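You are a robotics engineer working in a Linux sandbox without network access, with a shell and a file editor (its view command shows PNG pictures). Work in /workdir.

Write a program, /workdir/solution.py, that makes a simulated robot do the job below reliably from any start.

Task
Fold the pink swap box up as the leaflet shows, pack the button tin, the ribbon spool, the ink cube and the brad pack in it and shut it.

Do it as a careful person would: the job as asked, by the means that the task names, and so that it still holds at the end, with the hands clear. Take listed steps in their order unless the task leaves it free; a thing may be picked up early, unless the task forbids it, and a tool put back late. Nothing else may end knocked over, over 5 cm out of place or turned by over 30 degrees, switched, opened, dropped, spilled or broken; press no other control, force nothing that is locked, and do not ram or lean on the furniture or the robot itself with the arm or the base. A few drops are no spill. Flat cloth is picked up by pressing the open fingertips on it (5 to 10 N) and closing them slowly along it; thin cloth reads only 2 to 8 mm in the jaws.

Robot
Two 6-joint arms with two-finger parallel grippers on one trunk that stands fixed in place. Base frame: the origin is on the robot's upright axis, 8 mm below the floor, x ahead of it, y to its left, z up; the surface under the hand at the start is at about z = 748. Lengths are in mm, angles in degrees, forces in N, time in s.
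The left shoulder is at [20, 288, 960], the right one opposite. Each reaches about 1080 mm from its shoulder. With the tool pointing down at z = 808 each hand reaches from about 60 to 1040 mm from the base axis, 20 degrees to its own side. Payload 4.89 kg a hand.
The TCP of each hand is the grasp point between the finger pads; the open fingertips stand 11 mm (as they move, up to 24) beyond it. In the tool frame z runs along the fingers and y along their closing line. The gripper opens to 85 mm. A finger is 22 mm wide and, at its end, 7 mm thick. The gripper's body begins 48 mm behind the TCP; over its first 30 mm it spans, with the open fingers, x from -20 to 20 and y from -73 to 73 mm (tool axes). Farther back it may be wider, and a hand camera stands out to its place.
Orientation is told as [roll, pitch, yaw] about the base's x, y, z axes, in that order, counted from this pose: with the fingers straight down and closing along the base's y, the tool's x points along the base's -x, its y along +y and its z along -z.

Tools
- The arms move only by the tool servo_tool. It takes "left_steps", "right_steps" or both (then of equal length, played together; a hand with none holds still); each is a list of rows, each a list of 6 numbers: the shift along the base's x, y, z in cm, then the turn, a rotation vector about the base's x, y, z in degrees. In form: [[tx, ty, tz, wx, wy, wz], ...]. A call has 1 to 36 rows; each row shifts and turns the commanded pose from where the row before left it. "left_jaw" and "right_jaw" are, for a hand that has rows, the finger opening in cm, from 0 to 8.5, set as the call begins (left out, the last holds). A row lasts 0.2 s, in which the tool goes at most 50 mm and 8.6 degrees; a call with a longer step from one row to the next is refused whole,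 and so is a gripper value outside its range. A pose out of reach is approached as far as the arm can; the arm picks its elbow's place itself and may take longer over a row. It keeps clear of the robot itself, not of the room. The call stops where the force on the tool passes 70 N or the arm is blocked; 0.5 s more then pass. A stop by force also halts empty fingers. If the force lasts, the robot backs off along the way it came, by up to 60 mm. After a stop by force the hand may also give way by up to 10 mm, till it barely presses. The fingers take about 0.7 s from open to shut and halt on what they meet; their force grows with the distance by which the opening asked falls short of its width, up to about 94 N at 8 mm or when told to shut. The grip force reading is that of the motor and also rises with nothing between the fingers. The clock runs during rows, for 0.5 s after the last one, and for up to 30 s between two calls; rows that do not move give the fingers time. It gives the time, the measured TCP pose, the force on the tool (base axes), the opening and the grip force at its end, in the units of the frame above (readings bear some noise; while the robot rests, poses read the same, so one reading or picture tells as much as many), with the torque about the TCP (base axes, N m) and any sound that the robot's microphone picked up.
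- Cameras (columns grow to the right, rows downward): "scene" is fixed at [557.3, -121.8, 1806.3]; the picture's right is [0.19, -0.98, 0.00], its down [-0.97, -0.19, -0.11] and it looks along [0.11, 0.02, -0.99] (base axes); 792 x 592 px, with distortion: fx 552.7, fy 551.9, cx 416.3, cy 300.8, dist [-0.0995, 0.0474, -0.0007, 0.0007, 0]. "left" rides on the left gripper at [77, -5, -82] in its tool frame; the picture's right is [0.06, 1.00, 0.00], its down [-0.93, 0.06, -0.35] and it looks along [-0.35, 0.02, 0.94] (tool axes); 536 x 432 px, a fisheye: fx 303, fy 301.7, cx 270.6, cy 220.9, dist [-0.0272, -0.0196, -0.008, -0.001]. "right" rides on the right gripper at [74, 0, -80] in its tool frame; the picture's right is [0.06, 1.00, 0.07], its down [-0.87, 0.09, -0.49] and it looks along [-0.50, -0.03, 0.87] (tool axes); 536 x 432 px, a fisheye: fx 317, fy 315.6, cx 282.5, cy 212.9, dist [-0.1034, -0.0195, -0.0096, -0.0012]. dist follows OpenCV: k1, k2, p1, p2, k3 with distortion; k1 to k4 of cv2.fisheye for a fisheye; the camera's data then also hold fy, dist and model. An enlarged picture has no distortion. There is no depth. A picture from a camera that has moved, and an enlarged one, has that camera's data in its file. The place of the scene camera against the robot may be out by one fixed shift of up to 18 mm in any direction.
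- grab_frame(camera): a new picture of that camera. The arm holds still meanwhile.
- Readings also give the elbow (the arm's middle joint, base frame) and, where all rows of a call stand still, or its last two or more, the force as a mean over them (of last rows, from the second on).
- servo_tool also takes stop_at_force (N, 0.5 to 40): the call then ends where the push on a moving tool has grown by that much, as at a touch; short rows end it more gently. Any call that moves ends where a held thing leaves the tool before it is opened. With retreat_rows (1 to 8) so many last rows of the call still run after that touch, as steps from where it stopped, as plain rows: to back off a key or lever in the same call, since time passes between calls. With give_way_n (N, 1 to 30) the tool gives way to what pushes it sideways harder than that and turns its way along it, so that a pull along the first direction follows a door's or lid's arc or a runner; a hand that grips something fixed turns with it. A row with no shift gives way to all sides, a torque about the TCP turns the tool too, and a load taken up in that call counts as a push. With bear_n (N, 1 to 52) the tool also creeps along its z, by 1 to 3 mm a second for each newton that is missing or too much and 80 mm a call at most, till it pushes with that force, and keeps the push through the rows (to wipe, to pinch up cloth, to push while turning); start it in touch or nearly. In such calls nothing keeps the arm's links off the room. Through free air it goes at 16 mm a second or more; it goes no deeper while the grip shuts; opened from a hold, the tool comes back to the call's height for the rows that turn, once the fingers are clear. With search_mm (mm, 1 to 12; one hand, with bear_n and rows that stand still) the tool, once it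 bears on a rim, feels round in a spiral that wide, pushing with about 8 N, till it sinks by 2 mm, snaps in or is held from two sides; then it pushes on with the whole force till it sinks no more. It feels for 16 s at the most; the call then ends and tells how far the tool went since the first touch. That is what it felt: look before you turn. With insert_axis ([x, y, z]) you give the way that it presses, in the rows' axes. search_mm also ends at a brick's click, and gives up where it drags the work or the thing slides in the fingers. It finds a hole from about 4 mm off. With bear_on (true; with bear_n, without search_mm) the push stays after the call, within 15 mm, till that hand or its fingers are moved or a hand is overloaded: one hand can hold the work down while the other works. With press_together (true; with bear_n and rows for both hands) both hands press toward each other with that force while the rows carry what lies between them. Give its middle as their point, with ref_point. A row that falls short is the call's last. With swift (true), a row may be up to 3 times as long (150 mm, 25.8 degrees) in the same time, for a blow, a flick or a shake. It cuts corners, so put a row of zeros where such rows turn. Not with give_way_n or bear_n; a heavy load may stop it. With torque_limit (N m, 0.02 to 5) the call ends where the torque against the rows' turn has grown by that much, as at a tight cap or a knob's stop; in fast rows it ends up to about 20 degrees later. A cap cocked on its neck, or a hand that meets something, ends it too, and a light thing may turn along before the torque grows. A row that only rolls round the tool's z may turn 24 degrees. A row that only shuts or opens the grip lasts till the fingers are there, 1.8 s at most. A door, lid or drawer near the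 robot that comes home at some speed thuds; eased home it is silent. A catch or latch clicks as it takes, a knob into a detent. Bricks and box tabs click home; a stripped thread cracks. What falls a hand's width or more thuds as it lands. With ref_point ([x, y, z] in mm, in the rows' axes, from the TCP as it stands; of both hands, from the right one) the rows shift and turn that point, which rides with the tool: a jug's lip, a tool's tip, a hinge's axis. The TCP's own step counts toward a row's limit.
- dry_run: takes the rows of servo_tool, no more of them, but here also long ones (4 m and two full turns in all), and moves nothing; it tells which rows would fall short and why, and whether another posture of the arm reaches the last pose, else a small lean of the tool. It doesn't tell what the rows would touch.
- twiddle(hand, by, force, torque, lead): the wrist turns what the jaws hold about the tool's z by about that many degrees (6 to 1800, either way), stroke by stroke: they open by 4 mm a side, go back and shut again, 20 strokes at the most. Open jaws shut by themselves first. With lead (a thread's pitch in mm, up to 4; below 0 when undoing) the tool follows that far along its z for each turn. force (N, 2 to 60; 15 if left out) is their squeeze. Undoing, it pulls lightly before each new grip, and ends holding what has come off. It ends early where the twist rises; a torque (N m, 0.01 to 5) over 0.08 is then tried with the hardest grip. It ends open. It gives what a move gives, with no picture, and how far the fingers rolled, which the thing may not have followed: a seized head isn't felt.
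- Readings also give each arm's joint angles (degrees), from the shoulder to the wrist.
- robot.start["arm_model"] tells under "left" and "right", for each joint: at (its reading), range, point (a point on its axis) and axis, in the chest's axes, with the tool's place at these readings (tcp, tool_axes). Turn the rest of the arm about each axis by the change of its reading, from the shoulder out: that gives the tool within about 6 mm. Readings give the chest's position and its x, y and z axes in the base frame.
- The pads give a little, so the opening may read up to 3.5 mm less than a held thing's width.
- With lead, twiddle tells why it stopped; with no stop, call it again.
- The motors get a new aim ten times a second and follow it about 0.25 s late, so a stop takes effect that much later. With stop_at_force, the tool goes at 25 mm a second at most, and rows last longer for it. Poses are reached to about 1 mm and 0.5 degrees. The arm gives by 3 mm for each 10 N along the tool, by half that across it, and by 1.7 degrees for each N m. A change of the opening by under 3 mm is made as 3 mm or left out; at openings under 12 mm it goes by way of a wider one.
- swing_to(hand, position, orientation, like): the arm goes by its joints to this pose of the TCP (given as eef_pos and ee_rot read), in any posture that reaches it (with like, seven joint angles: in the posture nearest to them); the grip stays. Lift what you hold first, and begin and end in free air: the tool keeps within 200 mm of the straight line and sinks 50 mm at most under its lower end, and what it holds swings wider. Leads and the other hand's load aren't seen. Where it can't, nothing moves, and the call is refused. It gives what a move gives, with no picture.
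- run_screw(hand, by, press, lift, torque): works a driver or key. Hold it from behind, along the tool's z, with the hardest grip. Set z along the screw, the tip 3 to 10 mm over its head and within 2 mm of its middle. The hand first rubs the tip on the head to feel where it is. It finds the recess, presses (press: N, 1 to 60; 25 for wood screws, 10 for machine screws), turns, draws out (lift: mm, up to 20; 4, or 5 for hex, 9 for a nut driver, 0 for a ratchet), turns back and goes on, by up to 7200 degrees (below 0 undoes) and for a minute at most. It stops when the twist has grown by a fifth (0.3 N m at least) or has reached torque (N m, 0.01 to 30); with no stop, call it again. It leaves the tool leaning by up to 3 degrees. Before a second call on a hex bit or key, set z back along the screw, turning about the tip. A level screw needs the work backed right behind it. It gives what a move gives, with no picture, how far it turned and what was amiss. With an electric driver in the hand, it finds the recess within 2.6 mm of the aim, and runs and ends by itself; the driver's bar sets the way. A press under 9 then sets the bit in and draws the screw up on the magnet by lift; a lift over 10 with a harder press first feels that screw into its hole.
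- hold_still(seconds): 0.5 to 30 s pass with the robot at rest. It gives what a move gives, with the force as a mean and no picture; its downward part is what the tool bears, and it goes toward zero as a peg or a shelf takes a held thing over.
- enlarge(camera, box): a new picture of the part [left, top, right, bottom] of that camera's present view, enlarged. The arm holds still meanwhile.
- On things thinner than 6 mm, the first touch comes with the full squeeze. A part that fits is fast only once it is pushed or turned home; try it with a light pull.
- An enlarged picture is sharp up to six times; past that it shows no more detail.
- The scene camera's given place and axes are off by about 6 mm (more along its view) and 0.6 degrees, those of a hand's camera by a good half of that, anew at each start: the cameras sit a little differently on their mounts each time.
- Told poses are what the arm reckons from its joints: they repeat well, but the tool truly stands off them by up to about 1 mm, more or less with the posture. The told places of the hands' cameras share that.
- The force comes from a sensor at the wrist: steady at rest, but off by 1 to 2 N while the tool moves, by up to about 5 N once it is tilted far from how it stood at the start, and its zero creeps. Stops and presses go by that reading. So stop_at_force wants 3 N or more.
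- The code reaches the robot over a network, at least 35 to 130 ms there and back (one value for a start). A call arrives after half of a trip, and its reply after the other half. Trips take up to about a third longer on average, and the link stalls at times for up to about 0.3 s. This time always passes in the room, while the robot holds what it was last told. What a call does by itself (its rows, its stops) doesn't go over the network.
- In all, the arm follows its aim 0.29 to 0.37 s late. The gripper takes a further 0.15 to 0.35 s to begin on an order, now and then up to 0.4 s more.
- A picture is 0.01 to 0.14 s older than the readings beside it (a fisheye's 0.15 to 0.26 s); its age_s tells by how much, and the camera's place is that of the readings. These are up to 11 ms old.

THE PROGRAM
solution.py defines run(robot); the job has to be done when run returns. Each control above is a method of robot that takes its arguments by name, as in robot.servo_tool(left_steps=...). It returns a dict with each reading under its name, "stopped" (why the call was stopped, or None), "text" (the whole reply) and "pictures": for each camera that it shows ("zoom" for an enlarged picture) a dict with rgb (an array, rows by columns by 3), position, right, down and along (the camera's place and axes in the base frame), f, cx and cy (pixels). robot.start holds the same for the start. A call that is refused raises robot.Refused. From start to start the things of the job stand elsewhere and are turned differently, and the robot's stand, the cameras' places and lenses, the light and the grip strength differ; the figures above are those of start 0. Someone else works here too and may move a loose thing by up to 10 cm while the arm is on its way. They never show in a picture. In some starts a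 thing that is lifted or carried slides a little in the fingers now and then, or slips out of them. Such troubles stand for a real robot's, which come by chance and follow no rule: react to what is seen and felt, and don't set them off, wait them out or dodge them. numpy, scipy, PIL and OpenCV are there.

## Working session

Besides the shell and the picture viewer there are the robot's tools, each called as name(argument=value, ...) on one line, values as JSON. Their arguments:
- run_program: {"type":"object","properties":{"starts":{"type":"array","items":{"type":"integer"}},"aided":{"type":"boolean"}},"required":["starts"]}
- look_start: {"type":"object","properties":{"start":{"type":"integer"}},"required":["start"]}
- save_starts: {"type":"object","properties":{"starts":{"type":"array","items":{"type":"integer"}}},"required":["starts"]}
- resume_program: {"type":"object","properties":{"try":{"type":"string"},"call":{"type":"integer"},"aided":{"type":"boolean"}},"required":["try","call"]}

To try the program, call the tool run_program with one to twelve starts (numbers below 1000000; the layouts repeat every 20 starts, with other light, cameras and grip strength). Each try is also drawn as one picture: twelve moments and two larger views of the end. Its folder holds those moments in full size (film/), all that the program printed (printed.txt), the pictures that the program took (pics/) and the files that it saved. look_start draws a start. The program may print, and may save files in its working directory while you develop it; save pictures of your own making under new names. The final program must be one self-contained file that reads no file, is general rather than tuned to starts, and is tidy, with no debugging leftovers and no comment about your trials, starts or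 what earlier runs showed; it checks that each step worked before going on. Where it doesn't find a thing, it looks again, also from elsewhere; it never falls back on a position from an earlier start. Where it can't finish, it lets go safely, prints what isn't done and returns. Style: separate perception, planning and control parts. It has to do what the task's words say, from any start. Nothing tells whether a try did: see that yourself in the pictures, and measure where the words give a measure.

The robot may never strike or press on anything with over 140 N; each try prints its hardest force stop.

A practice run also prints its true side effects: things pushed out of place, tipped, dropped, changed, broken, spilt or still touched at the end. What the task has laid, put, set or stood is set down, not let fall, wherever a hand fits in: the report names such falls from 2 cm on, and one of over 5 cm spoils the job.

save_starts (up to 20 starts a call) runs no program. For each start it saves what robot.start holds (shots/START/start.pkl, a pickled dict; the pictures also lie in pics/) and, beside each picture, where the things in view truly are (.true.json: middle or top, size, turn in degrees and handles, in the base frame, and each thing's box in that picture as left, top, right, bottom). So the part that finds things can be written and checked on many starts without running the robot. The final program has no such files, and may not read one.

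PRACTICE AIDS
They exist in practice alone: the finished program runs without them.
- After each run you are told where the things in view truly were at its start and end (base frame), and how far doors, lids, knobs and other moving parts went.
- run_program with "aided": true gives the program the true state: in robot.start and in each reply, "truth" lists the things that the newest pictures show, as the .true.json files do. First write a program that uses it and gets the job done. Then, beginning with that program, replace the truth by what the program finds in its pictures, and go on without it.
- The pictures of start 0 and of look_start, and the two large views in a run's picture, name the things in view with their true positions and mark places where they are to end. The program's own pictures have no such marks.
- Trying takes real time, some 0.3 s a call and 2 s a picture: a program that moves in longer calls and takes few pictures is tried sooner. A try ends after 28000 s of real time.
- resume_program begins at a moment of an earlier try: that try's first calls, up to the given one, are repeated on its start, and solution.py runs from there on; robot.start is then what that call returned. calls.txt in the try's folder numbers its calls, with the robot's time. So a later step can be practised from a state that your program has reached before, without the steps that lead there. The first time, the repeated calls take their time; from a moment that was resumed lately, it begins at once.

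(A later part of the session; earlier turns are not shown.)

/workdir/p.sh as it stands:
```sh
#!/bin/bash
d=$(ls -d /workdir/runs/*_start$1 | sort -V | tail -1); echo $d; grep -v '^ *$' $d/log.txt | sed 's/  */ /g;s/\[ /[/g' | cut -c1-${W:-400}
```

```bash
cd /workdir && ls && wc -l src/* && cat mk.sh && W=900 ./p.sh 108 | tail -120
```

```text
__pycache__
dev
itemset
last.sh
mk.sh
mock.sh
p.sh
pics
q.sh
rs.sh
runs
shots
solution.py
src
start0
   112 src/00_head.py
   215 src/10_models.py
   103 src/20_see.py
   253 src/21_seebox.py
   143 src/22_seethings.py
   400 src/30_routes.py
   340 src/40_plan.py
   223 src/50_rig.py
    41 src/55_eyes.py
   520 src/60_job.py
  2350 total
#!/bin/bash
# mk.sh            -> clean solution ; mk.sh dev [FIX] [UNTIL] -> with logging
cd /workdir; cat src/*.py > solution.py
if [ "$1" = dev ]; then cat dev/aid.py dev/wrap.py >> solution.py; echo "FIX=${2:-0};UNTIL='$3'" >> solution.py; fi
python3 -m py_compile solution.py
/workdir/runs/096_start108
# get_ready t=0 c0 press r 15N I1 bra [0.3 -0.4 0.4] I2 ink [0.5 1.3 -0.3] I3 rib [0.3 1.6] I4 but [-0.7 -0.4]
 L5 0.95 
 room [0. 15.]
# raise_side 0 t=24 c21 gl 0.6 0.91 stage 37 press r 31N brace [-2 0 -1] feel 0.0mm 4.1N feel 0.0mm 8.8N dwell 15N 34N ls=160 lfe=-75 lbe=-75 l: [0 -1 0] 
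 L6 0.96 ls=93 lfe=-43 lbe=-42
# raise_side 1 t=62 c40 room [0. 15.] gl 1.0 0.90 l: [0 0 0] 
 L7 0.96 ls=90
 gl 0.6 0.88 stage 35 press l 36N brace [-1 1 0] feel 0.0mm 3.9N feel 0.0mm 9.2N dwell 37N 15N rs=160 rfe=-76 rbe=-76 r: [0 0 0] 
 L8 0.96 rs=93 rfe=-43 rbe=-40
# fold_ear left front ear t=112 c73 gl 0.5 0.93 stage 39 press r 29N dwell 1N 29N lfe=148 ls=84 l: [0 1 0] 
 L9 0.95 ls=84 lfe=89
# fold_ear left back ear t=146 c86 gl 0.9 0.94 stage 39 press r 29N dwell 2N 30N lbe=150 l: [2 -1 -1] 
 L10 0.95 lbe=87
# fold_ear right front ear t=178 c99 gl 0.3 0.87 stage 37 press r 34N dwell 1N 35N rfe=151 rs=83 l: [-1 0 0] 
 L11 0.94 rs=83 rfe=91
# fold_ear right back ear t=213 c113 gl 1.3 0.93 stage 38 press l 30N dwell 28N 1N rbe=152 r: [0 0 -1] 
 L12 0.94 rs=85 rbe=89
# square_side left side t=245 c126 gl 0.7 0.94 stage 39 press r 32N dwell 14N 35N ls=92 l: [0 0 0] 
 L13 0.95 ls=92
# square_side right side t=264 c139 gl 0.1 0.96 stage 37 press l 32N dwell 33N 16N rs=92 r: [0 0 0] 
 L14 0.95 rs=92
# raise_front t=282 c153 gl 0.5 0.86 stage 35 press r 36N brace [-2 -2 2] feel 0.0mm -0.5N feel -2.0mm 5.5N dwell 5N 38N iw=16 wt=70 fw=90 l: [0 0 -1] 
 L15 0.97 fw=50 wt=44(+6) iw=0(-5)
# lock_front t=322 c176 gl 0.1 0.88 stage 21 press r 19N l:near+roll+turn [0 0 6] t0 fw=90 wt=98 iw=37 l:clasp+rock [-1 5 6] t0 fw=90 wt=69 iw=111 l:squeeze [-2 2 7] t0 fw=90 wt=70 iw=110 press r 34N l:ease [2 1 1] t0 fw=90 wt=93 iw=88 : click, click l:open+leave [0 0 0] t0 fw=89 wt=93 iw=86 
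 L16 0.95 fw=89 wt=98(+5) iw=90 lfe=84(-6) rfe=85(-5)
# raise_back t=359 c198 room [-15. 0.] gl 0.6 0.78 l: [0 0 0] 
 L17 0.97 wt=90 iw=90(+4) lfe=90 rfe=90
 gl 0.8 0.82 stage 38 press l 27N brace [0 -1 -1] feel 1.2mm 5.0N feel -3.1mm 6.4N dwell 35N 1N iw=86 bw=42 r: [1 0 -1] 
 L18 0.92 iw=90(+4) bw=10 l=24
# shape_lid t=408 c231 spin r lw 38 45 spin r rw 37 -90 spin r f 21 60 gl 0.2 0.94 stage 39 press l 31N r: [0 1 2] tow -1.9mm -4N grip 34N dwell 31N 5N iw=86 l=8 bw=85
 L19 err [-2.4 0.4 -0.1 -0.1] 0.88 bw=49 l=41
 spin r lw 38 45 r: [1 2 1] dwell 2N 4N lw=166 l: [3 1 0] 
 L20 err [-2.1 -0.5 -0.1 -0.1] 0.95 f=3 lw=97
 spin r rw 36 -135 r: [1 0 1] dwell 2N 3N rw=171 l=36 lw=97 bw=54 l: [-3 0 2] 
 L21 moved [-8. -1. 0.] 0.88 bw=54 l=36 f=-0 rw=90(-10)
 spin r f 14 150 r: [-1 1 0] 
 L22 moved [-5. 3. 0.] 0.91 rw=97
 press l 33N dwell 34N 5N f=114 l=23 bw=6 iw=86 rw=100 r: [0 0 -2] 
 L23 0.88 iw=90(+4) bw=20 l=21 f=63 lw=97 rw=99
# pack button tin t=554 c291 I24 but [0.3 -0.4] lower False 0.0mm g41.4/2N g41.4/18N g41.4/18N gl 0.3 0.80 g41.4/17N lower True 5.0mm r:leave [0 0 0] I25 but [-2.8 0.3]
# pack ribbon spool t=626 c339 I26 rib [1.3 0.6] lower False 0.3mm g42.5/3N g42.5/19N g42.5/19N gl 0.7 0.81 g42.5/19N lower True 5.4mm r:leave [0 0 0] I27 rib [-0.5 -1.5]
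# pack ink cube t=670 c369 I28 ink [2.9 0.1 1.1] lower False 0.2mm g36.6/2N g36.6/18N g36.6/18N
 STOP@381 stopped in row 9 (right hand): the held thing left the tool; the commanded pose is now the measured one []
 gl 0.2 0.79 g33.3/0N BLOCKED the thing slipped out of the fingers
 L29 0.87 iw=90(+4)
# pack ink cube 1 t=697 c390 I30 ink [1.8 1.2 -2.3] I31 ink [-0.8 1.3 2.3] lower False -0.4mm g38.5/3N g38.5/19N g38.5/19N gl 0.2 0.80 g38.5/19N lower True 10.5mm r:leave [0 1 0] I32 ink [5. 3.4 -5.1]
# pack brad pack t=726 c410 I33 bra [0.4 -1.8 -0.6] lower False 0.7mm g35.1/2N g35.1/5N g34.8/14N g34.8/14N gl 0.6 0.82 g34.8/14N lower True 13.3mm r:leave [1 0 0] I34 bra [1.3 -0.4 -0.4]
# shut t=767 c438 
 L35 0.91 iw=90(+4)
 gl 0.8 0.80 stage 20 l:near+raise [0 1 3] t0 bw=14 l=60 f=68 l:dive [0 -2 0] t0 bw=36 l=36 lbe=88 rbe=88 l:stand+spread to 28+spread to 57+spread to 85+swing [1 -2 2] t0 bw=90 l=59 f=66 lbe=90 rbe=90 r:near+bend [1 -6 2] t0 bw=84 l=68 f=108 lbe=89 rbe=89 r:away [1 0 -1] t0 bw=86 l=80 f=92 lbe=89 rbe=90 l:down [0 0 2] t0 bw=90 l=89 f=91 lbe=90 rbe=90 r:press [1 0 1] t0 bw=89 l=93 f=87 lbe=90 rbe=90 l:leave [0 -1 0] t0 l=95 f=85 r:leave [1 0 -1] t0 bw=88 l=95 f=85 lbe=90 rbe=90 dwell 1N 1N iw=86 f=85 bw=88 l=95
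 L36 0.88 iw=90(+4) bw=86 l=94 f=63(-22)
real 872.0712895393372
```

```bash
cd /workdir && cat src/60_job*
```

```text
# ======================================================================================
# The job
# ======================================================================================

WORK_AREA = 650.0, 0.0, 745.0
TRIES = 6
ANY_FOLD = range(0, 126, 2)
FRONT_AT_REST = {"front wall": 50.0, "wall top": 38.0}
SPRUNG = {"front wall": range(0, 64, 4), "wall top": range(0, 60, 4)}
LID_SCAN = {"back wall": range(0, 94, 3), "lid": range(-2, 100, 3)}


class Bench:
    """What is known of the things on the table, kept up to date by looking."""

    def __init__(self, rig, planner):
        self.rig, self.planner, self.eyes = rig, planner, Eyes(rig)
        self.box, self.settled = Box(*WORK_AREA, 0.0), {"inner wall"}
        self.leaflet, self.items = None, {}

    @property
    def table(self):
        return self.box.place[2]

    def go(self, goals):
        self.rig.travel(goals, dict.fromkeys(goals, OPEN))

    def park(self, aside=210.0):
        self.go({hand: self.planner.park(hand, self.table, aside) for hand in HANDS})

    def pictures(self, points, margin=45.0, hands=HANDS, back=190.0, height=295.0):
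        """Views of some points from the scene camera and from the hands' lookouts."""
        self.go({hand: self.planner.home(hand, self.box.place, back, height) for hand in hands})
        around = (points[::5, None] + circle(margin)).reshape(-1, 3)
        return [self.eyes.grab(camera, around) for camera in ("scene", *hands)]

    def align(self, box, views, doubt):
        """Fit the flat box and the cameras' mounts; doubt is how far off the table's height may be."""
        self.eyes.learn_colours(box, views)
        return BoxFit(box, views, height=doubt, mounts=self.eyes.mounts).run((20, 14, 8, 5, 3, 3))

    def find_blank(self, doubt, views=()):
        """Search the table for the flat box; new pictures are taken with the arms out of the way."""
        for aside in (320.0, 210.0, ASIDE):
            if not views:
                self.park(aside)
                views = [self.eyes.grab(camera) for camera in self.eyes.mounts]
            self.eyes.mounts.update({camera: np.zeros(6) for camera in self.eyes.mounts})
            scene = [view for view in views if view.camera == "scene"]
            box = self.align(search_box(self.box, scene, 450, range(0, 360, 4)), views, doubt)
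            if agreement(box, views) > SURE:
                self.box = box
                return
            views = ()
        raise Trouble("the flat box is not to be seen")

    def calibrate(self, doubt, *yaws):
        """Learn how the cameras sit, from views of the blank; one hand also looks down at each yaw."""
        for _ in range(3):
            hand, views = self.planner.nearest(self.box.place), self.pictures(self.box.points())
            for yaw in yaws:
                self.go({hand: self.planner.overhead(hand, self.box.place, yaw),
                         OTHER[hand]: self.planner.home(OTHER[hand], self.box.place, 330)})
                views.append(self.eyes.grab(hand))
            box = self.align(self.box, views, doubt)
            if min(agreement(box, [view]) for view in views) > SURE:
                self.box = box
                return
            self.find_blank(doubt)
        raise Trouble("the cameras do not agree on where the box is")

    def look(self, *scans, hands=HANDS, back=190.0):
        """Measure the box anew, from farther off if the first pictures do not show it."""
        extremes = [{name: angles[end] for ranges in scans for name, angles in ranges.items()}
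                    for end in (0, -1)]
        points = np.vstack([self.box.folded(folds).points() for folds in ({}, *extremes)])
        for farther, margin in ((0, 45.0), (90, 150.0), (200, 200.0)):
            views = self.pictures(points, margin, hands, back + farther, 295 + farther / 3)
            found = track_box(self.box, views, scans, self.settled)
            if found:
                self.box = found
                return views
        raise Blocked("the box is not to be seen")

    def glance(self, hands):
        """A last look from where the hands are; gives the small correction that it calls for."""
        views, before = [self.eyes.grab(hand) for hand in hands], self.box.pose
        bent = [name for name, fold in self.box.folds.items() if abs(fold) > 10 and name not in self.settled]
        found = BoxFit(self.box, views, bent).run((5, 3))
        if agreement(found, views) < 0.35 or np.abs(found.place - self.box.place).max() > 5:
            raise Blocked("the box is no longer where it was")
        self.box.place = found.place
        return found.pose @ inverse(before)

    def spot(self, name, view, centre, half):
        """Look for a supply about a place, and note where it is."""
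        level = CARD if self.in_box(centre) else BOARD
        item = find_item(view, name, np.array([*centre[:2], self.table + level]), half)
        if item:
            self.items[name] = item
        return item

    def in_box(self, place):
        return bool(on_panel("base", carry(inverse(self.box.pose), place[:3])))

    def packed(self, name):
        return np.linalg.norm(self.items[name].place - slot(self.box, name)[:3, 3]) < 15

    def haunts(self, name):
        """Where to look for a supply: from where it was to the box, else by the others, else anywhere."""
        if name in self.items:
            last, box = self.items[name].place, self.box.place[:3]
            return (last, 190), ((last + box) / 2, np.linalg.norm(last - box) / 2 + 200)
        if self.items:
            return [(item.place, 190) for item in self.items.values()]
        return [] if SUPPLIES[name].round else [(self.box.place, 600)]

    def survey(self, *names):
        """Find the leaflet and these supplies, from various sides if need be; gives the scene view."""
        for aside in (210.0, ASIDE, 320.0):
            self.park(aside)
            scene = self.eyes.grab("scene")
            if self.leaflet is None:
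                self.leaflet = find_leaflet(scene, self.box)
            for view in itertools.chain([scene], map(self.eyes.grab, HANDS)):
                names = [name for name in names
                         if not any(self.spot(name, view, *haunt) for haunt in self.haunts(name))]
                if self.leaflet is not None and not names:
                    return scene
        raise Trouble("the leaflet or one of the supplies is not to be seen")


class Job:
    def __init__(self, robot):
        self.rig = Rig(robot)
        self.planner = Planner(self.rig.arms)
        self.bench = Bench(self.rig, self.planner)
        self.sides, self.unsure = SIDES, []

    @property
    def box(self):
        return self.bench.box

    def expect(self, folds):
        self.bench.box = self.box.folded({name: folds[name] for name in folds.keys() - self.bench.settled})

    def steps(self):
        """Each step with its name; a step is given its count of earlier tries and tells if it is done."""
        yield "find the box", self.get_ready
        yield "raise one side", functools.partial(self.raise_side, 0)
        yield "raise the other side", functools.partial(self.raise_side, 1)
        for ear in EARS:
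            yield f"fold in the {ear}", functools.partial(self.fold_ear, ear)
        for side in SIDES:
            yield f"square the {side}", functools.partial(self.square_side, side)
        yield "raise the front wall", self.raise_front
        yield "lock the front wall over the ears", self.lock_front
        yield "raise the back wall", self.raise_back
        yield "fold the lid's wings and flap", self.shape_lid
        for name in SUPPLIES:
            yield f"pack the {name}", functools.partial(self.pack, name)
        yield "shut the box", self.shut

    def attempt(self, step):
        reason = "it did not come out right"
        for tries in range(TRIES):
            try:
                if step(tries):
                    return
            except Blocked as hitch:
                reason = str(hitch)
                self.rig.withdraw(self.bench.table)
                self.bench.look(*self.unsure)
        raise Trouble(reason)

    # ---- moves that several steps share

    def tap(self, spot, force):
        """Press a fingertip on a spot given in the box's axes; tells how high it is felt to lie."""
        hand, spot = self.planner.nearest(self.box.place), carry(self.box.pose, spot)
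        pose = self.planner.overhead(hand, spot, 0, fingertip(0))
        self.rig.travel({hand: above(pose, HOVER), OTHER[hand]: self.planner.home(OTHER[hand], spot, 330)},
                        {hand: 0.0})
        self.rig.press(hand, pose, force)
        height = self.rig.pose(hand)[2, 3] - fingertip(0)
        self.rig.move({hand: [above(pose, 5), above(pose, HOVER)]})
        return height

    def make_room(self, edge, *choices):
        """Slide the box, if need be, to where a panel's edge lies free and some routes are in reach."""
        self.slide(self.planner.roomier(self.box, [edge], choices))

    def slide(self, move):
        """Shift the box by a raised side; tells whether that was done."""
        routes = either_way(slide_routes(self.box, move))
        if not (move.any() and routes):
            return False
        homes = {hand: self.planner.home(hand, self.box.place, 330) for hand in HANDS}
        score, hand, route, _ = max((self.planner.beside(self.box, routes, hand, homes[OTHER[hand]])
                                     for hand in HANDS), key=lambda stage: stage.score)
        if score > 0:
            self.bench.go({**homes, hand: route["near"].poses[0]})
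            self.rig.follow(hand, corrected(route, self.bench.glance(HANDS)))
            self.bench.box = self.box.moved(*move[:2])
            self.bench.look()
        return score > 0

    def take_places(self, plan):
        """Bring the hands to the stage that plan(box) gives: one to its route, the other over its hold."""
        stage = plan(self.box)
        if stage.score < 0 and self.slide(self.planner.relief(self.box, plan, stage.score)):
            stage = plan(self.box)
        if stage.score < CRAMPED:
            raise Blocked("the arms have no room for it")
        worker, holder, first = stage.worker, OTHER[stage.worker], next(iter(stage.route.values()))
        self.rig.travel({worker: first.poses[0], holder: hover(stage.hold)},
                        {worker: first.gap, holder: 0.0})
        correction = self.bench.glance(HANDS)
        return stage._replace(route=corrected(stage.route, correction), hold=correction @ stage.hold)

    def pin(self, stage, force=34.0):
        self.rig.press(OTHER[stage.worker], stage.hold, force)

    def release(self, stage):
        self.rig.move({OTHER[stage.worker]: [above(stage.hold, 8), hover(stage.hold)]})

    def work(self, routes, *passing):
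        """Run one of routes(box) on the pinned box, which is braced against any push on its edge."""
        stage = self.take_places(lambda box: self.planner.pinned_stage(box, routes, passing))
        self.pin(stage)
        if "slide" in stage.route:
            push, _ = difference(stage.route["land"].poses[0], stage.route["slide"].poses[0])
            self.rig.brace(OTHER[stage.worker], 36.0 * Z + 5.0 * unit(push))
        self.rig.follow(stage.worker, stage.route)
        self.release(stage)

    def check(self, folds):
        self.expect(folds)
        self.bench.look(*self.unsure)
        return self.box.folds

    # ---- the steps

    def get_ready(self, tries):
        self.bench.find_blank(10.0, [] if tries else list(self.bench.eyes.first.values()))
        self.bench.calibrate(10.0)
        self.box.place[2] = self.tap(CARD * Z, 16.0) - CARD
        self.bench.calibrate(0.3, -85, 85)
        scene = self.bench.survey(*reversed(SUPPLIES))
        self.bench.look()
        outlines = self.bench.leaflet, find_board(scene, self.box, self.bench.items.values())
        self.planner.furnish(self.box, *outlines, find_table(scene, self.box, outlines))
        self.sides = sorted(SIDES, key=self.handiness, reverse=True)
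        return True

    def handiness(self, side):
        """How easily a side can be raised with the box where it is."""
        stage = self.planner.pinned_stage(self.box, lambda box: side_routes(box, side), [{side: 160}])
        move = self.planner.roomier(self.box, [side], [side_routes(self.box, side)])
        return min(stage.score, 20) - np.linalg.norm(move) / 15

    def raise_side(self, index, tries):
        side = self.sides[index]
        ears = family([side])[1:]
        self.unsure = [{side: ANY_FOLD}] + [{ear: range(-60, 40, 2)} for ear in ears]
        harder = (170, 10.0) if self.box.folds[side] > 60 else ()
        self.make_room(side, side_routes(self.box, side))
        self.work(lambda box: side_routes(box, side, *harder), {side: 90}, {side: 160})
        return self.check({side: 93.0, **dict.fromkeys(ears, -40.0)})[side] > 88

    def fold_ear(self, ear, tries):
        self.unsure = [{ear: ANY_FOLD}]
        bend = 157 + 5 * (self.box.folds[ear] > 60)
        self.work(lambda box: ear_routes(box, ear, bend), *({ear: fold} for fold in (90, 120, bend)))
        return self.check({ear: 89.0, PANELS[ear].parent: 85.0})[ear] > 85 - tries

    def square_side(self, side, tries):
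        self.unsure = []
        if self.box.folds[side] < 89:
            self.work(lambda box: side_routes(box, side, 99, 3.0))
            self.check({side: 90.0})
        return self.box.folds[side] > 86.5

    def raise_front(self, tries):
        self.unsure = [SPRUNG]
        raised = self.box.folded(FRONT_AT_REST)
        self.make_room("inner wall", front_raise_routes(self.box), front_lock_routes(raised))
        self.work(front_raise_routes, {"front wall": 90}, {"front wall": 90, "wall top": 80})
        return self.check(FRONT_AT_REST)["front wall"] > 35

    def lock_front(self, tries):
        if not self.bench.settled and self.box.folds["front wall"] < 65:
            self.bench.look({**SPRUNG, "inner wall": range(0, 72, 8)})
        stage = self.take_places(self.planner.lock_stage)
        self.pin(stage, 23.0)
        self.bench.settled.clear()
        self.unsure = [dict(zip(FRONT, (range(38, 96, 4), range(30, 96, 12), range(0, 100, 8))))]
        worker, helper = stage.worker, OTHER[stage.worker]
        self.rig.follow(worker, stage.route, "near", "roll", "turn")
        try:
            self.seat_tabs(stage)
        finally:
            self.rig.move({helper: [above(self.rig.aims[helper], 15), hover(self.rig.aims[helper])]})
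            self.rig.follow(worker, stage.route, "open", "leave")
        locked = dict.fromkeys(FRONT, 90.0)
        if self.check(locked)["front wall"] < 84 or ("click" not in self.rig.heard and tries < 2):
            return False
        self.expect({**locked, **dict.fromkeys(SIDES + EARS[::2], 90.0)})
        self.bench.settled.update(TRAY)
        return True

    def seat_tabs(self, stage):
        """One hand squeezes the doubled wall flat, and eases its grip once the other bears on the top."""
        worker, helper, press = stage.worker, OTHER[stage.worker], tab_press(self.box, stage.hold)
        self.rig.relax(helper, 5.0)
        for _ in range(3):
            self.rig.follow(worker, stage.route, "clasp", "rock")
            if self.rig.gap(worker) < 4 * CARD:
                break
        else:
            raise Blocked("the tabs wedge on the base")
        self.rig.move({helper: [above(stage.hold, 75), above(press, 20)]})
        for force in (32.0, 39.0, 46.0):
            self.rig.follow(worker, stage.route, "squeeze")
            self.rig.press(helper, press, force)
            self.rig.follow(worker, stage.route, "ease")
            if "click" in self.rig.heard:
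                return self.rig.jaws(worker, 16.0, 3)
            self.rig.move({helper: [above(press, 10)]})

    def raise_back(self, tries):
        """An ear that stands out over the wall would hold it down, so it is folded in again first."""
        for ear in EARS[1::2]:
            if self.box.folds[ear] < 85:
                self.fold_ear(ear, tries)
        self.unsure = [{"back wall": range(0, 64, 2), "lid": range(-4, 50, 2)}]
        self.make_room("flap", back_routes(self.box))
        self.work(back_routes, {"back wall": 85, "lid": 15})
        self.check(LID_AT_REST)
        return self.box.reach("flap")[1] > 60

    def spin(self, hand, panel):
        pose = self.rig.aims[hand]
        score, move, yaw = self.planner.spin(panel, self.box, hand, pose)
        if score < 2 * CRAMPED:
            raise Blocked(f"the arms have no room to fold the {panel}")
        self.rig.follow(hand, {"spin": spin_leg(self.box, pose, yaw, move)})
        self.bench.box = self.box.moved(*move[:2], yaw)

    def shape_lid(self, tries):
        """One hand holds the lid upright and turns the box so that the other can get at each wing."""
        self.unsure = [LID_SCAN] + [{name: ANY_FOLD} for name in (*WINGS, "flap")]
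        if self.box.folds["flap"] < 40:
            self.expect({wing: 0.0 for wing in WINGS if self.box.folds[wing] < 80})
            hand = self.take_lid()
            try:
                self.look_past(hand)
                for wing in WINGS:
                    self.fold_wing(hand, wing)
            except Blocked:
                self.rig.withdraw(self.bench.table, [OTHER[hand]])
                self.rig.follow(hand, lid_release_route(self.box, self.rig.aims[hand]))
                raise
            self.fold_flap(hand)
        return self.check({**LID_AT_REST, "flap": 66.0})["flap"] >= 40

    def take_lid(self):
        """Pinch the upright lid, and pull the back wall square with it so that its crease is set.

        The wall is then let back to where its springs balance, with its foot just off the table.
        """
        stage = self.take_places(self.planner.lid_stage)
        hand, held, eased = stage.worker, lid_raised(self.box, 90), balanced(self.box)
        self.pin(stage)
        self.rig.follow(hand, stage.route)
        if self.rig.gap(hand) < 1.0:
            raise Blocked("the fingers missed the lid")
        top = self.rig.tow(hand, wall_arc(held, self.rig.aims[hand], 90), 5.0)
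        self.rig.wait(4.0)
        back = wall_arc(lid_upright(held, 90), above(top, 3), eased.folds["back wall"])
        self.rig.move({hand: back}, stride=8.0)
        self.release(stage)
        self.bench.box = eased
        return hand

    def look_past(self, hand, *scans):
        """Look with the free hand; the lid stands upright in the other, which tells how the back wall leans.

        From one side it can only be told whether a wing is folded at all.
        """
        about = {name: round(self.box.folds[name]) for name in UPRIGHT}
        nearby = {name: range(fold - 21, fold + 22, 3) for name, fold in about.items()}
        self.bench.look(nearby, *scans, hands=[OTHER[hand]], back=330)
        out = carry(inverse(self.box.hinge("back wall")), self.rig.pose(hand)[:3, 3])[0]
        wall = np.degrees(np.arccos(np.clip(out / PANELS["back wall"].length, 0, 0.95)))
        self.bench.box = lid_upright(self.box, wall)
        self.expect({wing: 90.0 * (self.box.folds[wing] > 45) for wing in WINGS})

    def fold_wing(self, hand, wing):
        worker = OTHER[hand]
        for _ in range(2):
            if self.box.folds[wing]:
                break
            self.spin(hand, wing)
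            route = self.planner.wing_stage(wing, self.box, hand, self.rig.aims[hand]).route
            self.rig.travel({worker: route["near"].poses[0]}, {worker: 0.0})
            try:
                self.rig.follow(worker, route)
            except Blocked:
                self.rig.retrace(worker, route["near"].poses + route["bend"].poses)
                raise
            self.expect({wing: 91.0})
            self.look_past(hand, {wing: ANY_FOLD})
        if not self.box.folds[wing]:
            raise Blocked(f"the {wing} does not stay folded")

    def fold_flap(self, hand):
        self.spin(hand, "flap")
        self.look_past(hand)
        stage = self.planner.flap_stage(self.box, hand, self.rig.aims[hand])
        self.rig.travel({OTHER[hand]: hover(stage.hold)}, {OTHER[hand]: 0.0})
        self.pin(stage)
        self.rig.follow(hand, stage.route)
        self.release(stage)

    def pack(self, name, tries):
        self.unsure = []
        self.planner.admit_to_board()
        if tries:
            self.bench.survey(name)
            if self.bench.packed(name):
                return True
        hand, route = self.hover_over(name)
        start, take = route["take"].poses
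        self.rig.move({hand: [route["near"].poses[-1], start, start]}, {hand: route["take"].gap})
        if self.rig.lower(hand, take, 6.0):
            raise Blocked(f"the fingers met something on their way down to the {name}")
        self.rig.grip(hand, SUPPLIES[name].width)
        try:
            self.rig.move({hand: route["carry"].poses})
            self.bench.glance(HANDS)
        except Blocked:
            self.rig.retrace(hand, route["carry"].poses)
            self.rig.set_down(hand, take)
            raise
        self.rig.set_down(hand, *route["put"].poses)
        self.rig.follow(hand, route, "leave")
        self.bench.spot(name, self.bench.eyes.grab(hand), slot(self.box, name)[:3, 3], 40)
        return self.bench.packed(name)

    def peer(self, hand, pose, item):
        self.rig.move({hand: [pose] * 2})
        return self.bench.spot(item.name, self.bench.eyes.grab(hand), item.place, 140)

    def hover_over(self, name):
        """Bring a hand over a supply and look again, till it is seen to lie still."""
        for _ in range(4):
            item = self.bench.items[name]
            others = [other for other in self.bench.items.values() if other is not item]
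            score, hand, route, _ = self.planner.fetch(self.box, item, others)
            if score < -25:
                raise Blocked(f"no hand can get at the {name}")
            self.bench.go({hand: route["near"].poses[0],
                           OTHER[hand]: self.planner.park(OTHER[hand], self.bench.table, ASIDE)})
            high, low = route["near"].poses
            seen = self.peer(hand, low, item) or self.peer(hand, high, item)
            if seen is None:
                raise Blocked(f"the {name} is no longer where it was")
            period = 90 if SUPPLIES[name].width == SUPPLIES[name].length else 180
            twist = (seen.yaw - item.yaw + period / 2) % period - period / 2
            if np.linalg.norm(seen.place - item.place) < 10 and abs(twist) < 12:
                correction = shift(*seen.place) @ turn(Z, twist) @ shift(*-item.place)
                route["carry"].poses[0] = correction @ route["carry"].poses[0]
                return hand, {**route, **corrected({"take": route["take"]}, correction)}
        raise Blocked(f"the {name} does not lie still")

    def shut(self, tries):
        self.unsure = [LID_SCAN]
        self.bench.settled.update((*WINGS, "flap"))
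        self.bench.look()
        if self.box.folds["back wall"] + self.box.folds["lid"] < 150:
            self.tuck_lid_in()
        else:
            self.tap((0, -52, 53), 20.0)
        self.rig.wait(3.0)
        self.expect({"back wall": 88.0, "lid": 94.0})
        views = self.bench.look(LID_SCAN)
        folds = self.box.folds
        if folds["back wall"] > 75 and folds["lid"] > 65:
            folds["back wall"] = 88.0
            folds["lid"] = lid_fold(self.box, views)
        return folds["back wall"] + folds["lid"] > 178

    def tuck_lid_in(self):
        """One hand brings the lid over; the other first backs the box, then leads the flap in."""
        stage = self.take_places(self.planner.shut_stage)
        lid, tuck = stage.route, tuck_route(self.box, stage.hold)
        worker, helper = stage.worker, OTHER[stage.worker]
        self.rig.move({helper: [above(stage.hold, height) for height in (8, 2, -3.5)]})
        self.rig.follow(worker, lid, *itertools.takewhile(lambda name: name != "enter", lid))
        self.rig.follow(helper, tuck, "near", "bend")
        self.rig.play({worker: lid["enter"].poses, helper: tuck["enter"].poses}, stop_at_force=25.0)
        self.rig.follow(helper, tuck, "away")
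        self.rig.follow(worker, lid, "down")
        self.rig.follow(helper, tuck, "press")
        self.rig.follow(worker, lid, "leave")
        self.rig.follow(helper, tuck, "leave")


def run(robot):
    job = Job(robot)
    steps_left = list(job.steps())
    try:
        while steps_left:
            job.attempt(steps_left[0][1])
            steps_left.pop(0)
        print("The box is folded, packed and shut.")
    except (Trouble, Blocked, robot.Refused) as trouble:
        job.rig.withdraw(job.bench.table)
        print(f"Stopped: {trouble}. Not done: " + "; ".join(name for name, _ in steps_left) + ".")
```

```bash
cd /workdir && cat src/22_seethings.py && cat src/50_rig.py && grep -n "SUPPLIES" -B3 -A12 src/10_models.py
```

```text
# ======================================================================================
# Perception: the supplies, their board and the leaflet
# ======================================================================================
# A tint is a chroma less that of the card in the same camera, which cancels the colour cast.
# Glossy tops look paler where they mirror the light, so some kinds have two tints.

Kind = namedtuple("Kind", "tints cover round width length")
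Item = namedtuple("Item", "name place yaw")
ITEM_HEIGHT, BOARD = 19.5, 6.0
STAND_FRONT = 180.0
SUPPLIES = {
    "button tin": Kind([(-0.27, -0.14)], 0.65, True, 46.0, 46.0),
    "ribbon spool": Kind([(0.50, -0.25), (0.36, 0.02)], 0.25, True, 42.0, 42.0),
    "ink cube": Kind([(0.14, 0.62), (-0.08, 0.32)], 0.5, False, 34.5, 34.5),
    "brad pack": Kind([(-0.80, -0.45), (-0.62, -0.32)], 0.5, False, 34.0, 52.0),
}
OTHER_TINTS = (0.0, 0.0), (-0.14, -0.27), (-0.15, -0.45), (0.05, -0.35)


def colour_masks(tints):
    """For each supply, where its tint is the nearest of all known ones."""
    def distance(known):
        return ((tints[..., None, :] - np.array(known, np.float32)) ** 2).sum(axis=-1).min(axis=-1)

    groups = [kind.tints for kind in SUPPLIES.values()] + [OTHER_TINTS]
    nearest = np.argmin([distance(known) for known in groups], axis=0)
    return {name: nearest == index for index, name in enumerate(SUPPLIES)}


def roundness(rgb, diameter, cell):
    """How well edges on all sides of each cell make up a circle of about this size."""
    dx, dy = np.gradient(blur(np.log(rgb + 6), 1.0 / cell), cell, axis=(0, 1))
    power = (dx * dx + dy * dy).sum(axis=-1) + 0.04 ** 2
    straight, skew = (dx * dx - dy * dy).sum(axis=-1) / power, (2 * dx * dy).sum(axis=-1) / power
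    x, y, _ = np.moveaxis(level_grid(np.zeros(3), 30, cell), -1, 0)
    bearing, best = atan2(y, x), 0.0
    for radius in diameter * np.array([0.37, 0.41, 0.45, 0.49, 0.53]):
        arcs = [np.exp(-0.5 * ((np.hypot(x, y) - radius) / 1.1) ** 2) * (cos(bearing - middle) > 0.8)
                for middle in range(0, 360, 45)]
        parts = np.array([correlate(straight, arc * cos(2 * bearing) / arc.sum())
                          + correlate(skew, arc * sin(2 * bearing) / arc.sum()) for arc in arcs])
        best = np.maximum(best, parts.mean(axis=0) - parts.std(axis=0))
    return best


def find_item(view, name, centre, half):
    """Look for a supply whose foot is about level with the centre; None if it isn't seen."""
    kind, cell = SUPPLIES[name], 1.0 if half < 200 else 1.5
    rise = ITEM_HEIGHT * Z * (1.0 if kind.round else 0.5)
    grid = level_grid(centre + rise, half + 30, cell)
    coloured = colour_masks(blur(view.sample(view.chroma, grid), 1.0) - view.pink)[name]
    seen = view.shows(grid) & (grid[..., 0] > STAND_FRONT)
    seen = ndimage.minimum_filter(seen, int(kind.length / cell), mode="constant")
    share = ndimage.uniform_filter(coloured.astype(np.float32), int(0.75 * kind.width / cell)) * seen
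    if kind.round:
        score = roundness(view.sample(view.rgb, grid), kind.width, cell) * (share > kind.cover)
        return Item(name, grid[peak(score)] - rise, 0.0) if score.max() > 0.3 else None
    if share.max() < kind.cover:
        return None
    patch = ndimage.binary_opening(coloured, iterations=2)
    patch &= np.linalg.norm(grid - grid[peak(share)], axis=-1) < 0.9 * kind.length
    middle, (length, width), yaw = cv2.minAreaRect(grid[patch][:, :2].astype(np.float32))
    return Item(name, np.array([*middle, centre[2]]), yaw + 90 * (width > length))


def item_points(item):
    """Points round a supply's top edge."""
    kind = SUPPLIES[item.name]
    square = along_outline([(1, 1, 0), (-1, 1, 0), (-1, -1, 0), (1, -1, 0)], 0.3)
    rim = (circle(1.0) if kind.round else square) * (kind.length / 2, kind.width / 2, 0)
    return carry(shift(*item.place) @ turn(Z, item.yaw), rim + ITEM_HEIGHT * Z)


def hull(points):
    """The convex outline of points on the table, anticlockwise."""
    return cv2.convexHull(np.ascontiguousarray(points[:, :2], np.float32))[:, 0].astype(float)


def ground_under(view, box, spots, reach=65.0):
    """The outline of the plain surface on which some spots are seen."""
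    grid = level_grid((*spots.mean(axis=0)[:2], box.place[2]), 330, 3.0)
    around = carry(box.pose, circle(1.0) * (220, 320, 0) + 70 * Y)
    wood = np.median(view.sample(view.rgb, around)[view.shows(around)], axis=0)
    rgb, seen, away = blur(view.sample(view.rgb, grid), 1.0), view.shows(grid), outside(hull(spots), grid)
    looks = np.dstack([chroma(rgb), 0.15 * np.log(rgb[..., 1] + 6)])
    near = looks[seen & (away < 8)]
    if len(near) < 50:
        return hull(spots)
    ground = np.median(near[near[:, 2] > np.median(near[:, 2])], axis=0)
    table = np.append(chroma(wood), 0.15 * np.log(wood[1] + 6))
    like = np.linalg.norm(looks - ground, axis=-1) < 0.8 * np.linalg.norm(looks - table, axis=-1)
    like = ndimage.binary_closing(like & seen & (away < reach), iterations=2)
    parts = ndimage.label(ndimage.binary_opening(like, iterations=3) | (away < 8))[0]
    return hull(grid[parts == parts[peak(-away)]])


def drawings(view, box, level):
    """The pink patches that have pale paper all round them, each as points on the table's plane."""
    grid = level_grid(box.place[:3], 660, 3.0)
    card = cKDTree(view.cast(box.points(), box.place[2]))
    pinkness = view.sample(view.pinkness, grid) * view.shows(grid)
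    light = view.sample(view.rgb, grid)[..., 1]
    parts = ndimage.label(ndimage.binary_opening(ndimage.binary_closing(pinkness > level)))[0]
    areas = np.bincount(parts.ravel())
    for label in np.flatnonzero((areas > 140) & (areas < 1660)):
        patch = parts == label
        ring = ndimage.binary_dilation(patch, iterations=5) & ~ndimage.binary_dilation(patch, iterations=2)
        paler = np.median(light[ring]) > 1.25 * np.median(light[patch])
        if paler and np.median(pinkness[ring]) < 0.38 and card.query(grid[patch].mean(axis=0))[0] > 20:
            yield grid[patch]


def find_leaflet(view, box):
    """The outline of the leaflet's lower part, found by its flock of drawings; None if it isn't seen."""
    for level in (0.7, 0.45):
        patches = list(drawings(view, box, level))
        middles = np.reshape([patch.mean(axis=0) for patch in patches], (-1, 3))
        linked = np.linalg.matrix_power(np.linalg.norm(middles - middles[:, None], axis=-1) < 175, 6)
        flocks = [np.vstack(list(itertools.compress(patches, row))) for row in linked]
        flock = max(flocks, key=len, default=[])
        if len(flock) > 850:
            return ground_under(view, box, flock)
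    return None


def find_board(view, box, items):
    spots = np.vstack([item_points(item) for item in items])
    middle = np.mean([item.place for item in items], axis=0)
    return hull(np.vstack([ground_under(view, box, spots), (middle + circle(90.0))[:, :2]]))


def find_table(view, box, outlines):
    """The outline of the table between the things on it; the flat box may overhang its edge."""
    grid = level_grid(box.place[:3], 600, 4.0)
    depth = -outside(hull(np.vstack([*outlines, box.points()[:, :2]])), grid)
    sure = depth > 48
    slope = np.gradient(np.log(blur(view.sample(view.rgb, grid), 2.0) + 6), axis=(0, 1))
    plain = (np.hypot(*slope).max(axis=-1) < 0.02) & (view.sample(view.pinkness, grid) < 0.6)
    parts = ndimage.label(ndimage.binary_opening(plain & view.shows(grid), iterations=3))[0]
    top = np.isin(parts, np.flatnonzero(np.bincount(parts[sure])[1:] > 60) + 1)
    return hull(grid[(depth > 0) & (outside(hull(grid[top | sure]), grid) < 8)])


# ======================================================================================
# Control: the robot
# ======================================================================================

class Rig:
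    """Moves the hands through poses and keeps the newest readings."""

    ROWS = 36
    GIVE = 0.4
    CLEAR = 280.0

    def __init__(self, robot):
        self.robot, self.now, self.heard = robot, robot.start, ""
        self.arms = {hand: Arm(hand, robot.start) for hand in HANDS}
        self.aims = {hand: self.pose(hand) for hand in HANDS}

    def pose(self, hand):
        pose = shift(*self.now[hand + "_eef_pos"])
        pose[:3, :3] = Rotation.from_euler("xyz", self.now[hand + "_ee_rot"], degrees=True).as_matrix()
        return pose @ DOWN

    def force(self, hand):
        return np.array(self.now[hand + "_ft_force"], float)

    def gap(self, hand):
        return float(self.now[hand + "_opening"])

    def balls(self):
        parts = [self.arms[hand].balls(self.pose(hand), self.gap(hand)) for hand in HANDS]
        return np.vstack([centres for centres, _ in parts]), np.hstack([radii for _, radii in parts])

    def note(self, reply):
        self.now = reply
        self.heard += "".join(line for line in reply["text"].splitlines() if "heard" in line)

    def wait(self, seconds):
        self.note(self.robot.hold_still(seconds=seconds))

    def play(self, tracks, jaws=None, **options):
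        """Run one row for each pose."""
        jaws = {hand + "_jaw": gap / 10 for hand, gap in (jaws or {}).items()}
        count = max(map(len, tracks.values()))
        tracks = {hand: track + track[-1:] * (count - len(track)) for hand, track in tracks.items()}
        done = 0
        while done < count:
            part = {hand: [self.aims[hand]] + track[done:done + self.ROWS]
                    for hand, track in tracks.items()}
            rows = {hand + "_steps": [[*(move / 10).tolist(), *spin.tolist()]
                                      for move, spin in map(difference, poses, poses[1:])]
                    for hand, poses in part.items()}
            self.note(self.robot.servo_tool(**rows, **jaws, **options))
            stopped, short = self.now["stopped"], "out of reach" in self.now["text"]
            if stopped or short:
                return self.recover(stopped, {hand: track[done:] for hand, track in tracks.items()})
            self.aims.update({hand: poses[-1] for hand, poses in part.items()})
            done += self.ROWS

    def recover(self, stopped, tracks):
        """A call also ends when a panel slips off the fingers; then the rest of it is still run."""
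        rest = {hand: [self.aims[hand]] for hand in HANDS}
        for hand in HANDS:
            load = self.force(hand) * (np.linalg.norm(self.force(hand)) > 8)
            self.aims[hand] = shift(*(-self.GIVE * load)) @ self.pose(hand)
        if "left the tool" not in self.now["text"]:
            raise Blocked(stopped or "a pose was out of reach")
        row = re.search(r"stopped in row (\d+)", self.now["text"])
        for hand, track in tracks.items():
            rest[hand] = track[min(int(row[1]) if row else self.ROWS, len(track)) - 1:]
        self.move(rest)

    def move(self, paths, jaws=None, stride=45.0, swing=8.0, **options):
        """Lead each hand through its poses, by at most stride mm and swing degrees a row."""
        tracks = {}
        for hand, path in paths.items():
            tracks[hand] = []
            for start, end in zip([self.aims[hand], *path], path):
                move, spin = difference(start, end)
                count = int(max(np.linalg.norm(move) / stride, np.linalg.norm(spin) / swing)) + 1
                for k in np.arange(1, count + 1) / count:
                    pose = turn(spin, k) @ start
                    pose[:3, 3] = start[:3, 3] + k * move
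                    tracks[hand].append(pose)
        self.play(tracks, jaws, **options)

    def travel(self, goals, jaws=None, swift=True):
        """Go through free air, then take the measured poses as the commanded ones."""
        stride, swing = (70.0, 16.0) if swift else (40.0, 7.0)
        tracks = {}
        for hand, goal in goals.items():
            way = [self.aims[hand]] + self.arms[hand].glide(self.aims[hand], goal, 12)
            longest = np.linalg.norm(list(map(difference, way, way[1:])), axis=-1).max(axis=0)
            count = int(12 * (longest / (stride, swing)).max()) + 1
            tracks[hand] = self.arms[hand].glide(self.aims[hand], goal, count) + [goal]
        if len(tracks) == 2:
            _, lag = stagger(self.arms, {hand: [self.aims[hand]] + tracks[hand] for hand in HANDS})
            for hand, delay in zip(HANDS, (-lag, lag)):
                tracks[hand] = [self.aims[hand]] * delay + tracks[hand]
        self.play(tracks, jaws, **({"swift": True} if swift else {}))
        for hand in goals:
            self.aims[hand] = self.pose(hand)

    def jaws(self, hand, gap, rows=2):
        self.play({hand: [self.aims[hand]] * rows}, {hand: gap})

    def feel(self, hand, way, unloaded, push):
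        """Inch along a way till the hand pushes about as hard as wanted; gives the shift made."""
        start = self.aims[hand]
        for _ in range(2):
            missing = push - (unloaded - self.force(hand)) @ way
            if abs(missing) > 1.5:
                self.move({hand: [shift(*(way * np.clip(0.6 * missing, -2, 2))) @ self.aims[hand]] * 2})
        if (unloaded - self.force(hand)) @ way < 1.0:
            self.move({hand: [start]})
        return (self.aims[hand] - start)[:3, 3]

    def follow(self, hand, route, *names):
        """Run the named legs of a route, or all of them."""
        offset = np.zeros(3)
        for leg in (route[name] for name in names or route):
            start, unloaded = self.aims[hand], self.force(hand)
            poses = [shift(*offset) @ pose for pose in leg.poses]
            guard = {"stop_at_force": leg.limit} if leg.limit else {}
            self.move({hand: poses}, {hand: leg.gap}, leg.stride, leg.swing, **guard)
            if leg.push:
                offset += self.feel(hand, unit((poses[-1] - start)[:3, 3]), unloaded, leg.push)
            if leg.dwell:
                self.wait(leg.dwell)

    def loaded(self, pose, force):
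        """The aim that pushes straight down at a pose; the arm gives twice as much along the tool."""
        along = pose[:3, 2]
        return shift(*(-self.GIVE * force * unit(Z + along[2] * along))) @ pose

    def press(self, hand, pose, force):
        """Come down on something and bear on it by the arm's own springiness."""
        unloaded, load = self.force(hand), force
        rising = [self.loaded(pose, push) for push in (5, force / 2, force, force)]
        self.move({hand: [above(pose, 8), above(pose, 3), *rising]}, {hand: 0.0})
        for _ in range(2):
            missing = force - (self.force(hand) - unloaded)[2]
            if missing > 0.2 * force:
                load += 1.2 * min(missing, force / 2)
                self.move({hand: [self.loaded(pose, load)] * 2})
        if not 0.4 * force < (self.force(hand) - unloaded)[2] < force + 25:
            raise Blocked("the holding hand did not meet the card where it was seen")

    def brace(self, hand, force):
        """Shift the load of a hand that bears on something, till it feels this force."""
        for _ in range(2):
            missing = force - self.force(hand)
            if np.linalg.norm(missing) > 3.0:
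                self.move({hand: [shift(*(-self.GIVE * missing)) @ self.aims[hand]] * 2})

    def tow(self, hand, way, force):
        """Follow a way as much higher or lower as keeps up an upward pull; gives its true end."""
        unloaded, lift = self.force(hand), self.GIVE * force
        for pose in way + way[-1:]:
            self.move({hand: [above(pose, lift)] * 2}, stride=8.0)
            lift += self.GIVE * np.clip(force - (unloaded - self.force(hand))[2], -10, force)
        return above(way[-1], lift - self.GIVE * force)

    def relax(self, hand, force):
        """Bear on only lightly."""
        spring = (self.pose(hand) - self.aims[hand])[:3, 3]
        self.move({hand: [self.loaded(shift(*spring) @ self.aims[hand], force)]})

    def lower(self, hand, pose, force):
        """Go slowly toward a pose; tells whether a touch ended the move."""
        try:
            self.play({hand: [pose]}, stop_at_force=force)
        except Blocked:
            return True
        return False

    def holding(self, hand, force=8.0):
        return self.now[hand + "_grasp_force"] > force

    def bite(self, hand, gap):
        """The jaws make no small changes, so they come to a gap from a wider one."""
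        self.jaws(hand, self.gap(hand) + 4, 1)
        self.jaws(hand, gap, 3)

    def grip(self, hand, width):
        """Feel for the thing's true width, then squeeze no harder than is needed; a pack would crush."""
        for gap in np.arange(1.08 * width, 0.85 * width, -0.6):
            self.bite(hand, gap)
            if self.holding(hand, 0.8):
                break
        else:
            raise Blocked("the fingers closed on nothing")
        for gap in self.gap(hand) - np.arange(2.7, 10.0, 1.4):
            self.bite(hand, gap)
            if self.holding(hand, 11.0):
                break
        if not self.holding(hand):
            raise Blocked("the fingers get no hold")

    def retrace(self, hand, way):
        """Go back along the part of a way that the hand has come."""
        reached = np.linalg.norm((np.array(way) - self.aims[hand])[:, :3, 3], axis=1).argmin()
        self.move({hand: way[reached::-1]})

    def set_down(self, hand, pose):
        """Lower what the hand holds till it stands, let go and draw the fingers off it."""
        if not self.holding(hand):
            raise Blocked("the thing slipped out of the fingers")
        self.move({hand: [above(pose, 14)]}, stride=20.0)
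        self.lower(hand, above(pose, -5), 4.0)
        self.jaws(hand, self.gap(hand) + 8, 3)
        self.move({hand: [behind(pose, 20), behind(pose, 65)]})

    def withdraw(self, table, hands=HANDS):
        """Let go of any card, back off and rise; a hand that pins the box down goes last."""
        for hand in sorted(hands, key=lambda hand: self.force(hand)[2]):
            height = self.aims[hand][2, 3] - table
            if height < self.CLEAR:
                with contextlib.suppress(Blocked):
                    self.jaws(hand, OPEN if height > 120 else min(self.gap(hand) + 14, OPEN), 3)
                    clear = behind(self.aims[hand], 90)
                    rise = max(table + self.CLEAR - clear[2, 3], 0)
                    self.move({hand: [clear, above(clear, rise)]}, stride=25.0)
```

```bash
cd /workdir && ls runs/096_start108 | head -30; ls runs/096_start108/pics | tail -50; W=1200 ./p.sh 104 | grep -A3 "^# pack"
```

```text
001_item.pkl
002_item.pkl
003_item.pkl
004_item.pkl
005_look.pkl
006_look.pkl
007_look.pkl
008_look.pkl
009_look.pkl
010_look.pkl
011_look.pkl
012_look.pkl
013_look.pkl
014_look.pkl
015_look.pkl
016_look.pkl
017_look.pkl
018_look.pkl
019_look.pkl
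020_look.pkl
021_look.pkl
022_look.pkl
023_look.pkl
024_item.pkl
025_item.pkl
026_item.pkl
027_item.pkl
028_item.pkl
029_look.pkl
030_item.pkl
409_right.json
409_right.png
415_right.json
415_right.png
418_right.json
418_right.png
430_left.json
430_left.png
431_right.json
431_right.png
435_zoom.json
435_zoom.png
436_zoom.json
436_zoom.png
437_zoom.json
437_zoom.png
439_scene.json
439_scene.png
442_right.json
442_right.png
450_left.json
450_left.png
451_right.json
451_right.png
457_right.json
457_right.png
460_right.json
460_right.png
479_left.json
479_left.png
480_right.json
480_right.png
486_right.json
486_right.png
488_zoom.json
488_zoom.png
489_zoom.json
489_zoom.png
490_zoom.json
490_zoom.png
492_left.json
492_left.png
493_right.json
493_right.png
514_zoom.json
514_zoom.png
515_zoom.json
515_zoom.png
516_zoom.json
516_zoom.png
# pack button tin t=502 c261 I22 but [-3.5 0.5] lower False 0.7mm BLOCKED the fingers closed on nothing
 L23 0.87 iw=90(+4)
# pack button tin 1 t=568 c308 I24 but [-0.5 -0.5] I25 but [0.5 1.5] lower False 0.4mm g41.6/1N g41.6/18N g41.6/18N gl 0.5 0.80 g41.6/18N lower True 5.2mm r:leave [-1 0 0] I26 but [-3.2 -0.2]
# pack ribbon spool t=635 c356 I27 rib [-0.5 0.5] lower False -0.2mm g40.0/1N g40.0/18N g40.0/18N gl 0.5 0.87 g40.0/18N lower True 4.8mm r:leave [0 0 0] I28 rib [-1.4 -1.1]
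# pack ink cube t=689 c394 I29 ink [2.1 0.8 0.3] lower False 0.2mm g32.0/2N g32.0/18N g32.0/18N gl 0.3 0.86 g32.0/18N lower True 5.2mm r:leave [0 0 0] I30 ink [0.2 -0.4 -1. ]
# pack brad pack t=743 c432 I31 bra [-0.3 0.9 -0.2] lower False -0.1mm g36.4/2N g36.4/9N g36.4/15N g36.4/15N gl 0.3 0.89 g36.4/15N lower True 4.8mm r:leave [0 0 0] I32 bra [1.2 0.8 -1. ]
# shut t=773 c454 
 L33 0.87 iw=90(+4)
 gl 0.9 0.78 stage 33 l:near+raise [2 3 3] t0 bw=28 l=48 f=69 l:dive [2 1 -1] t0 bw=44 l=27 lbe=92 rbe=87 l:stand+spread to 28+spread to 57+spread to 85+swing [2 3 1] t0 bw=90 l=59 f=66 lbe=92 rbe=90 r:near+bend [-1 -7 4] t0 bw=84 l=70 f=108 lbe=91 rbe=89 r:away [0 -1 1] t0 bw=86 l=80 f=92 lbe=90 rbe=89 l:down [1 0 0] t0 bw=87 l=92 f=88 lbe=90 rbe=89 r:press [0 -1 2] t0 bw=88 l=95 f=85 lbe=90 rbe=90 l:leave [1 0 -1] t0 l=95 f=85 r:leave [0 -1 1] t0 bw=88 l=95 f=85 lbe=90 rbe=90 dwell 2N 1N iw=86 f=85 bw=88 l=95
```

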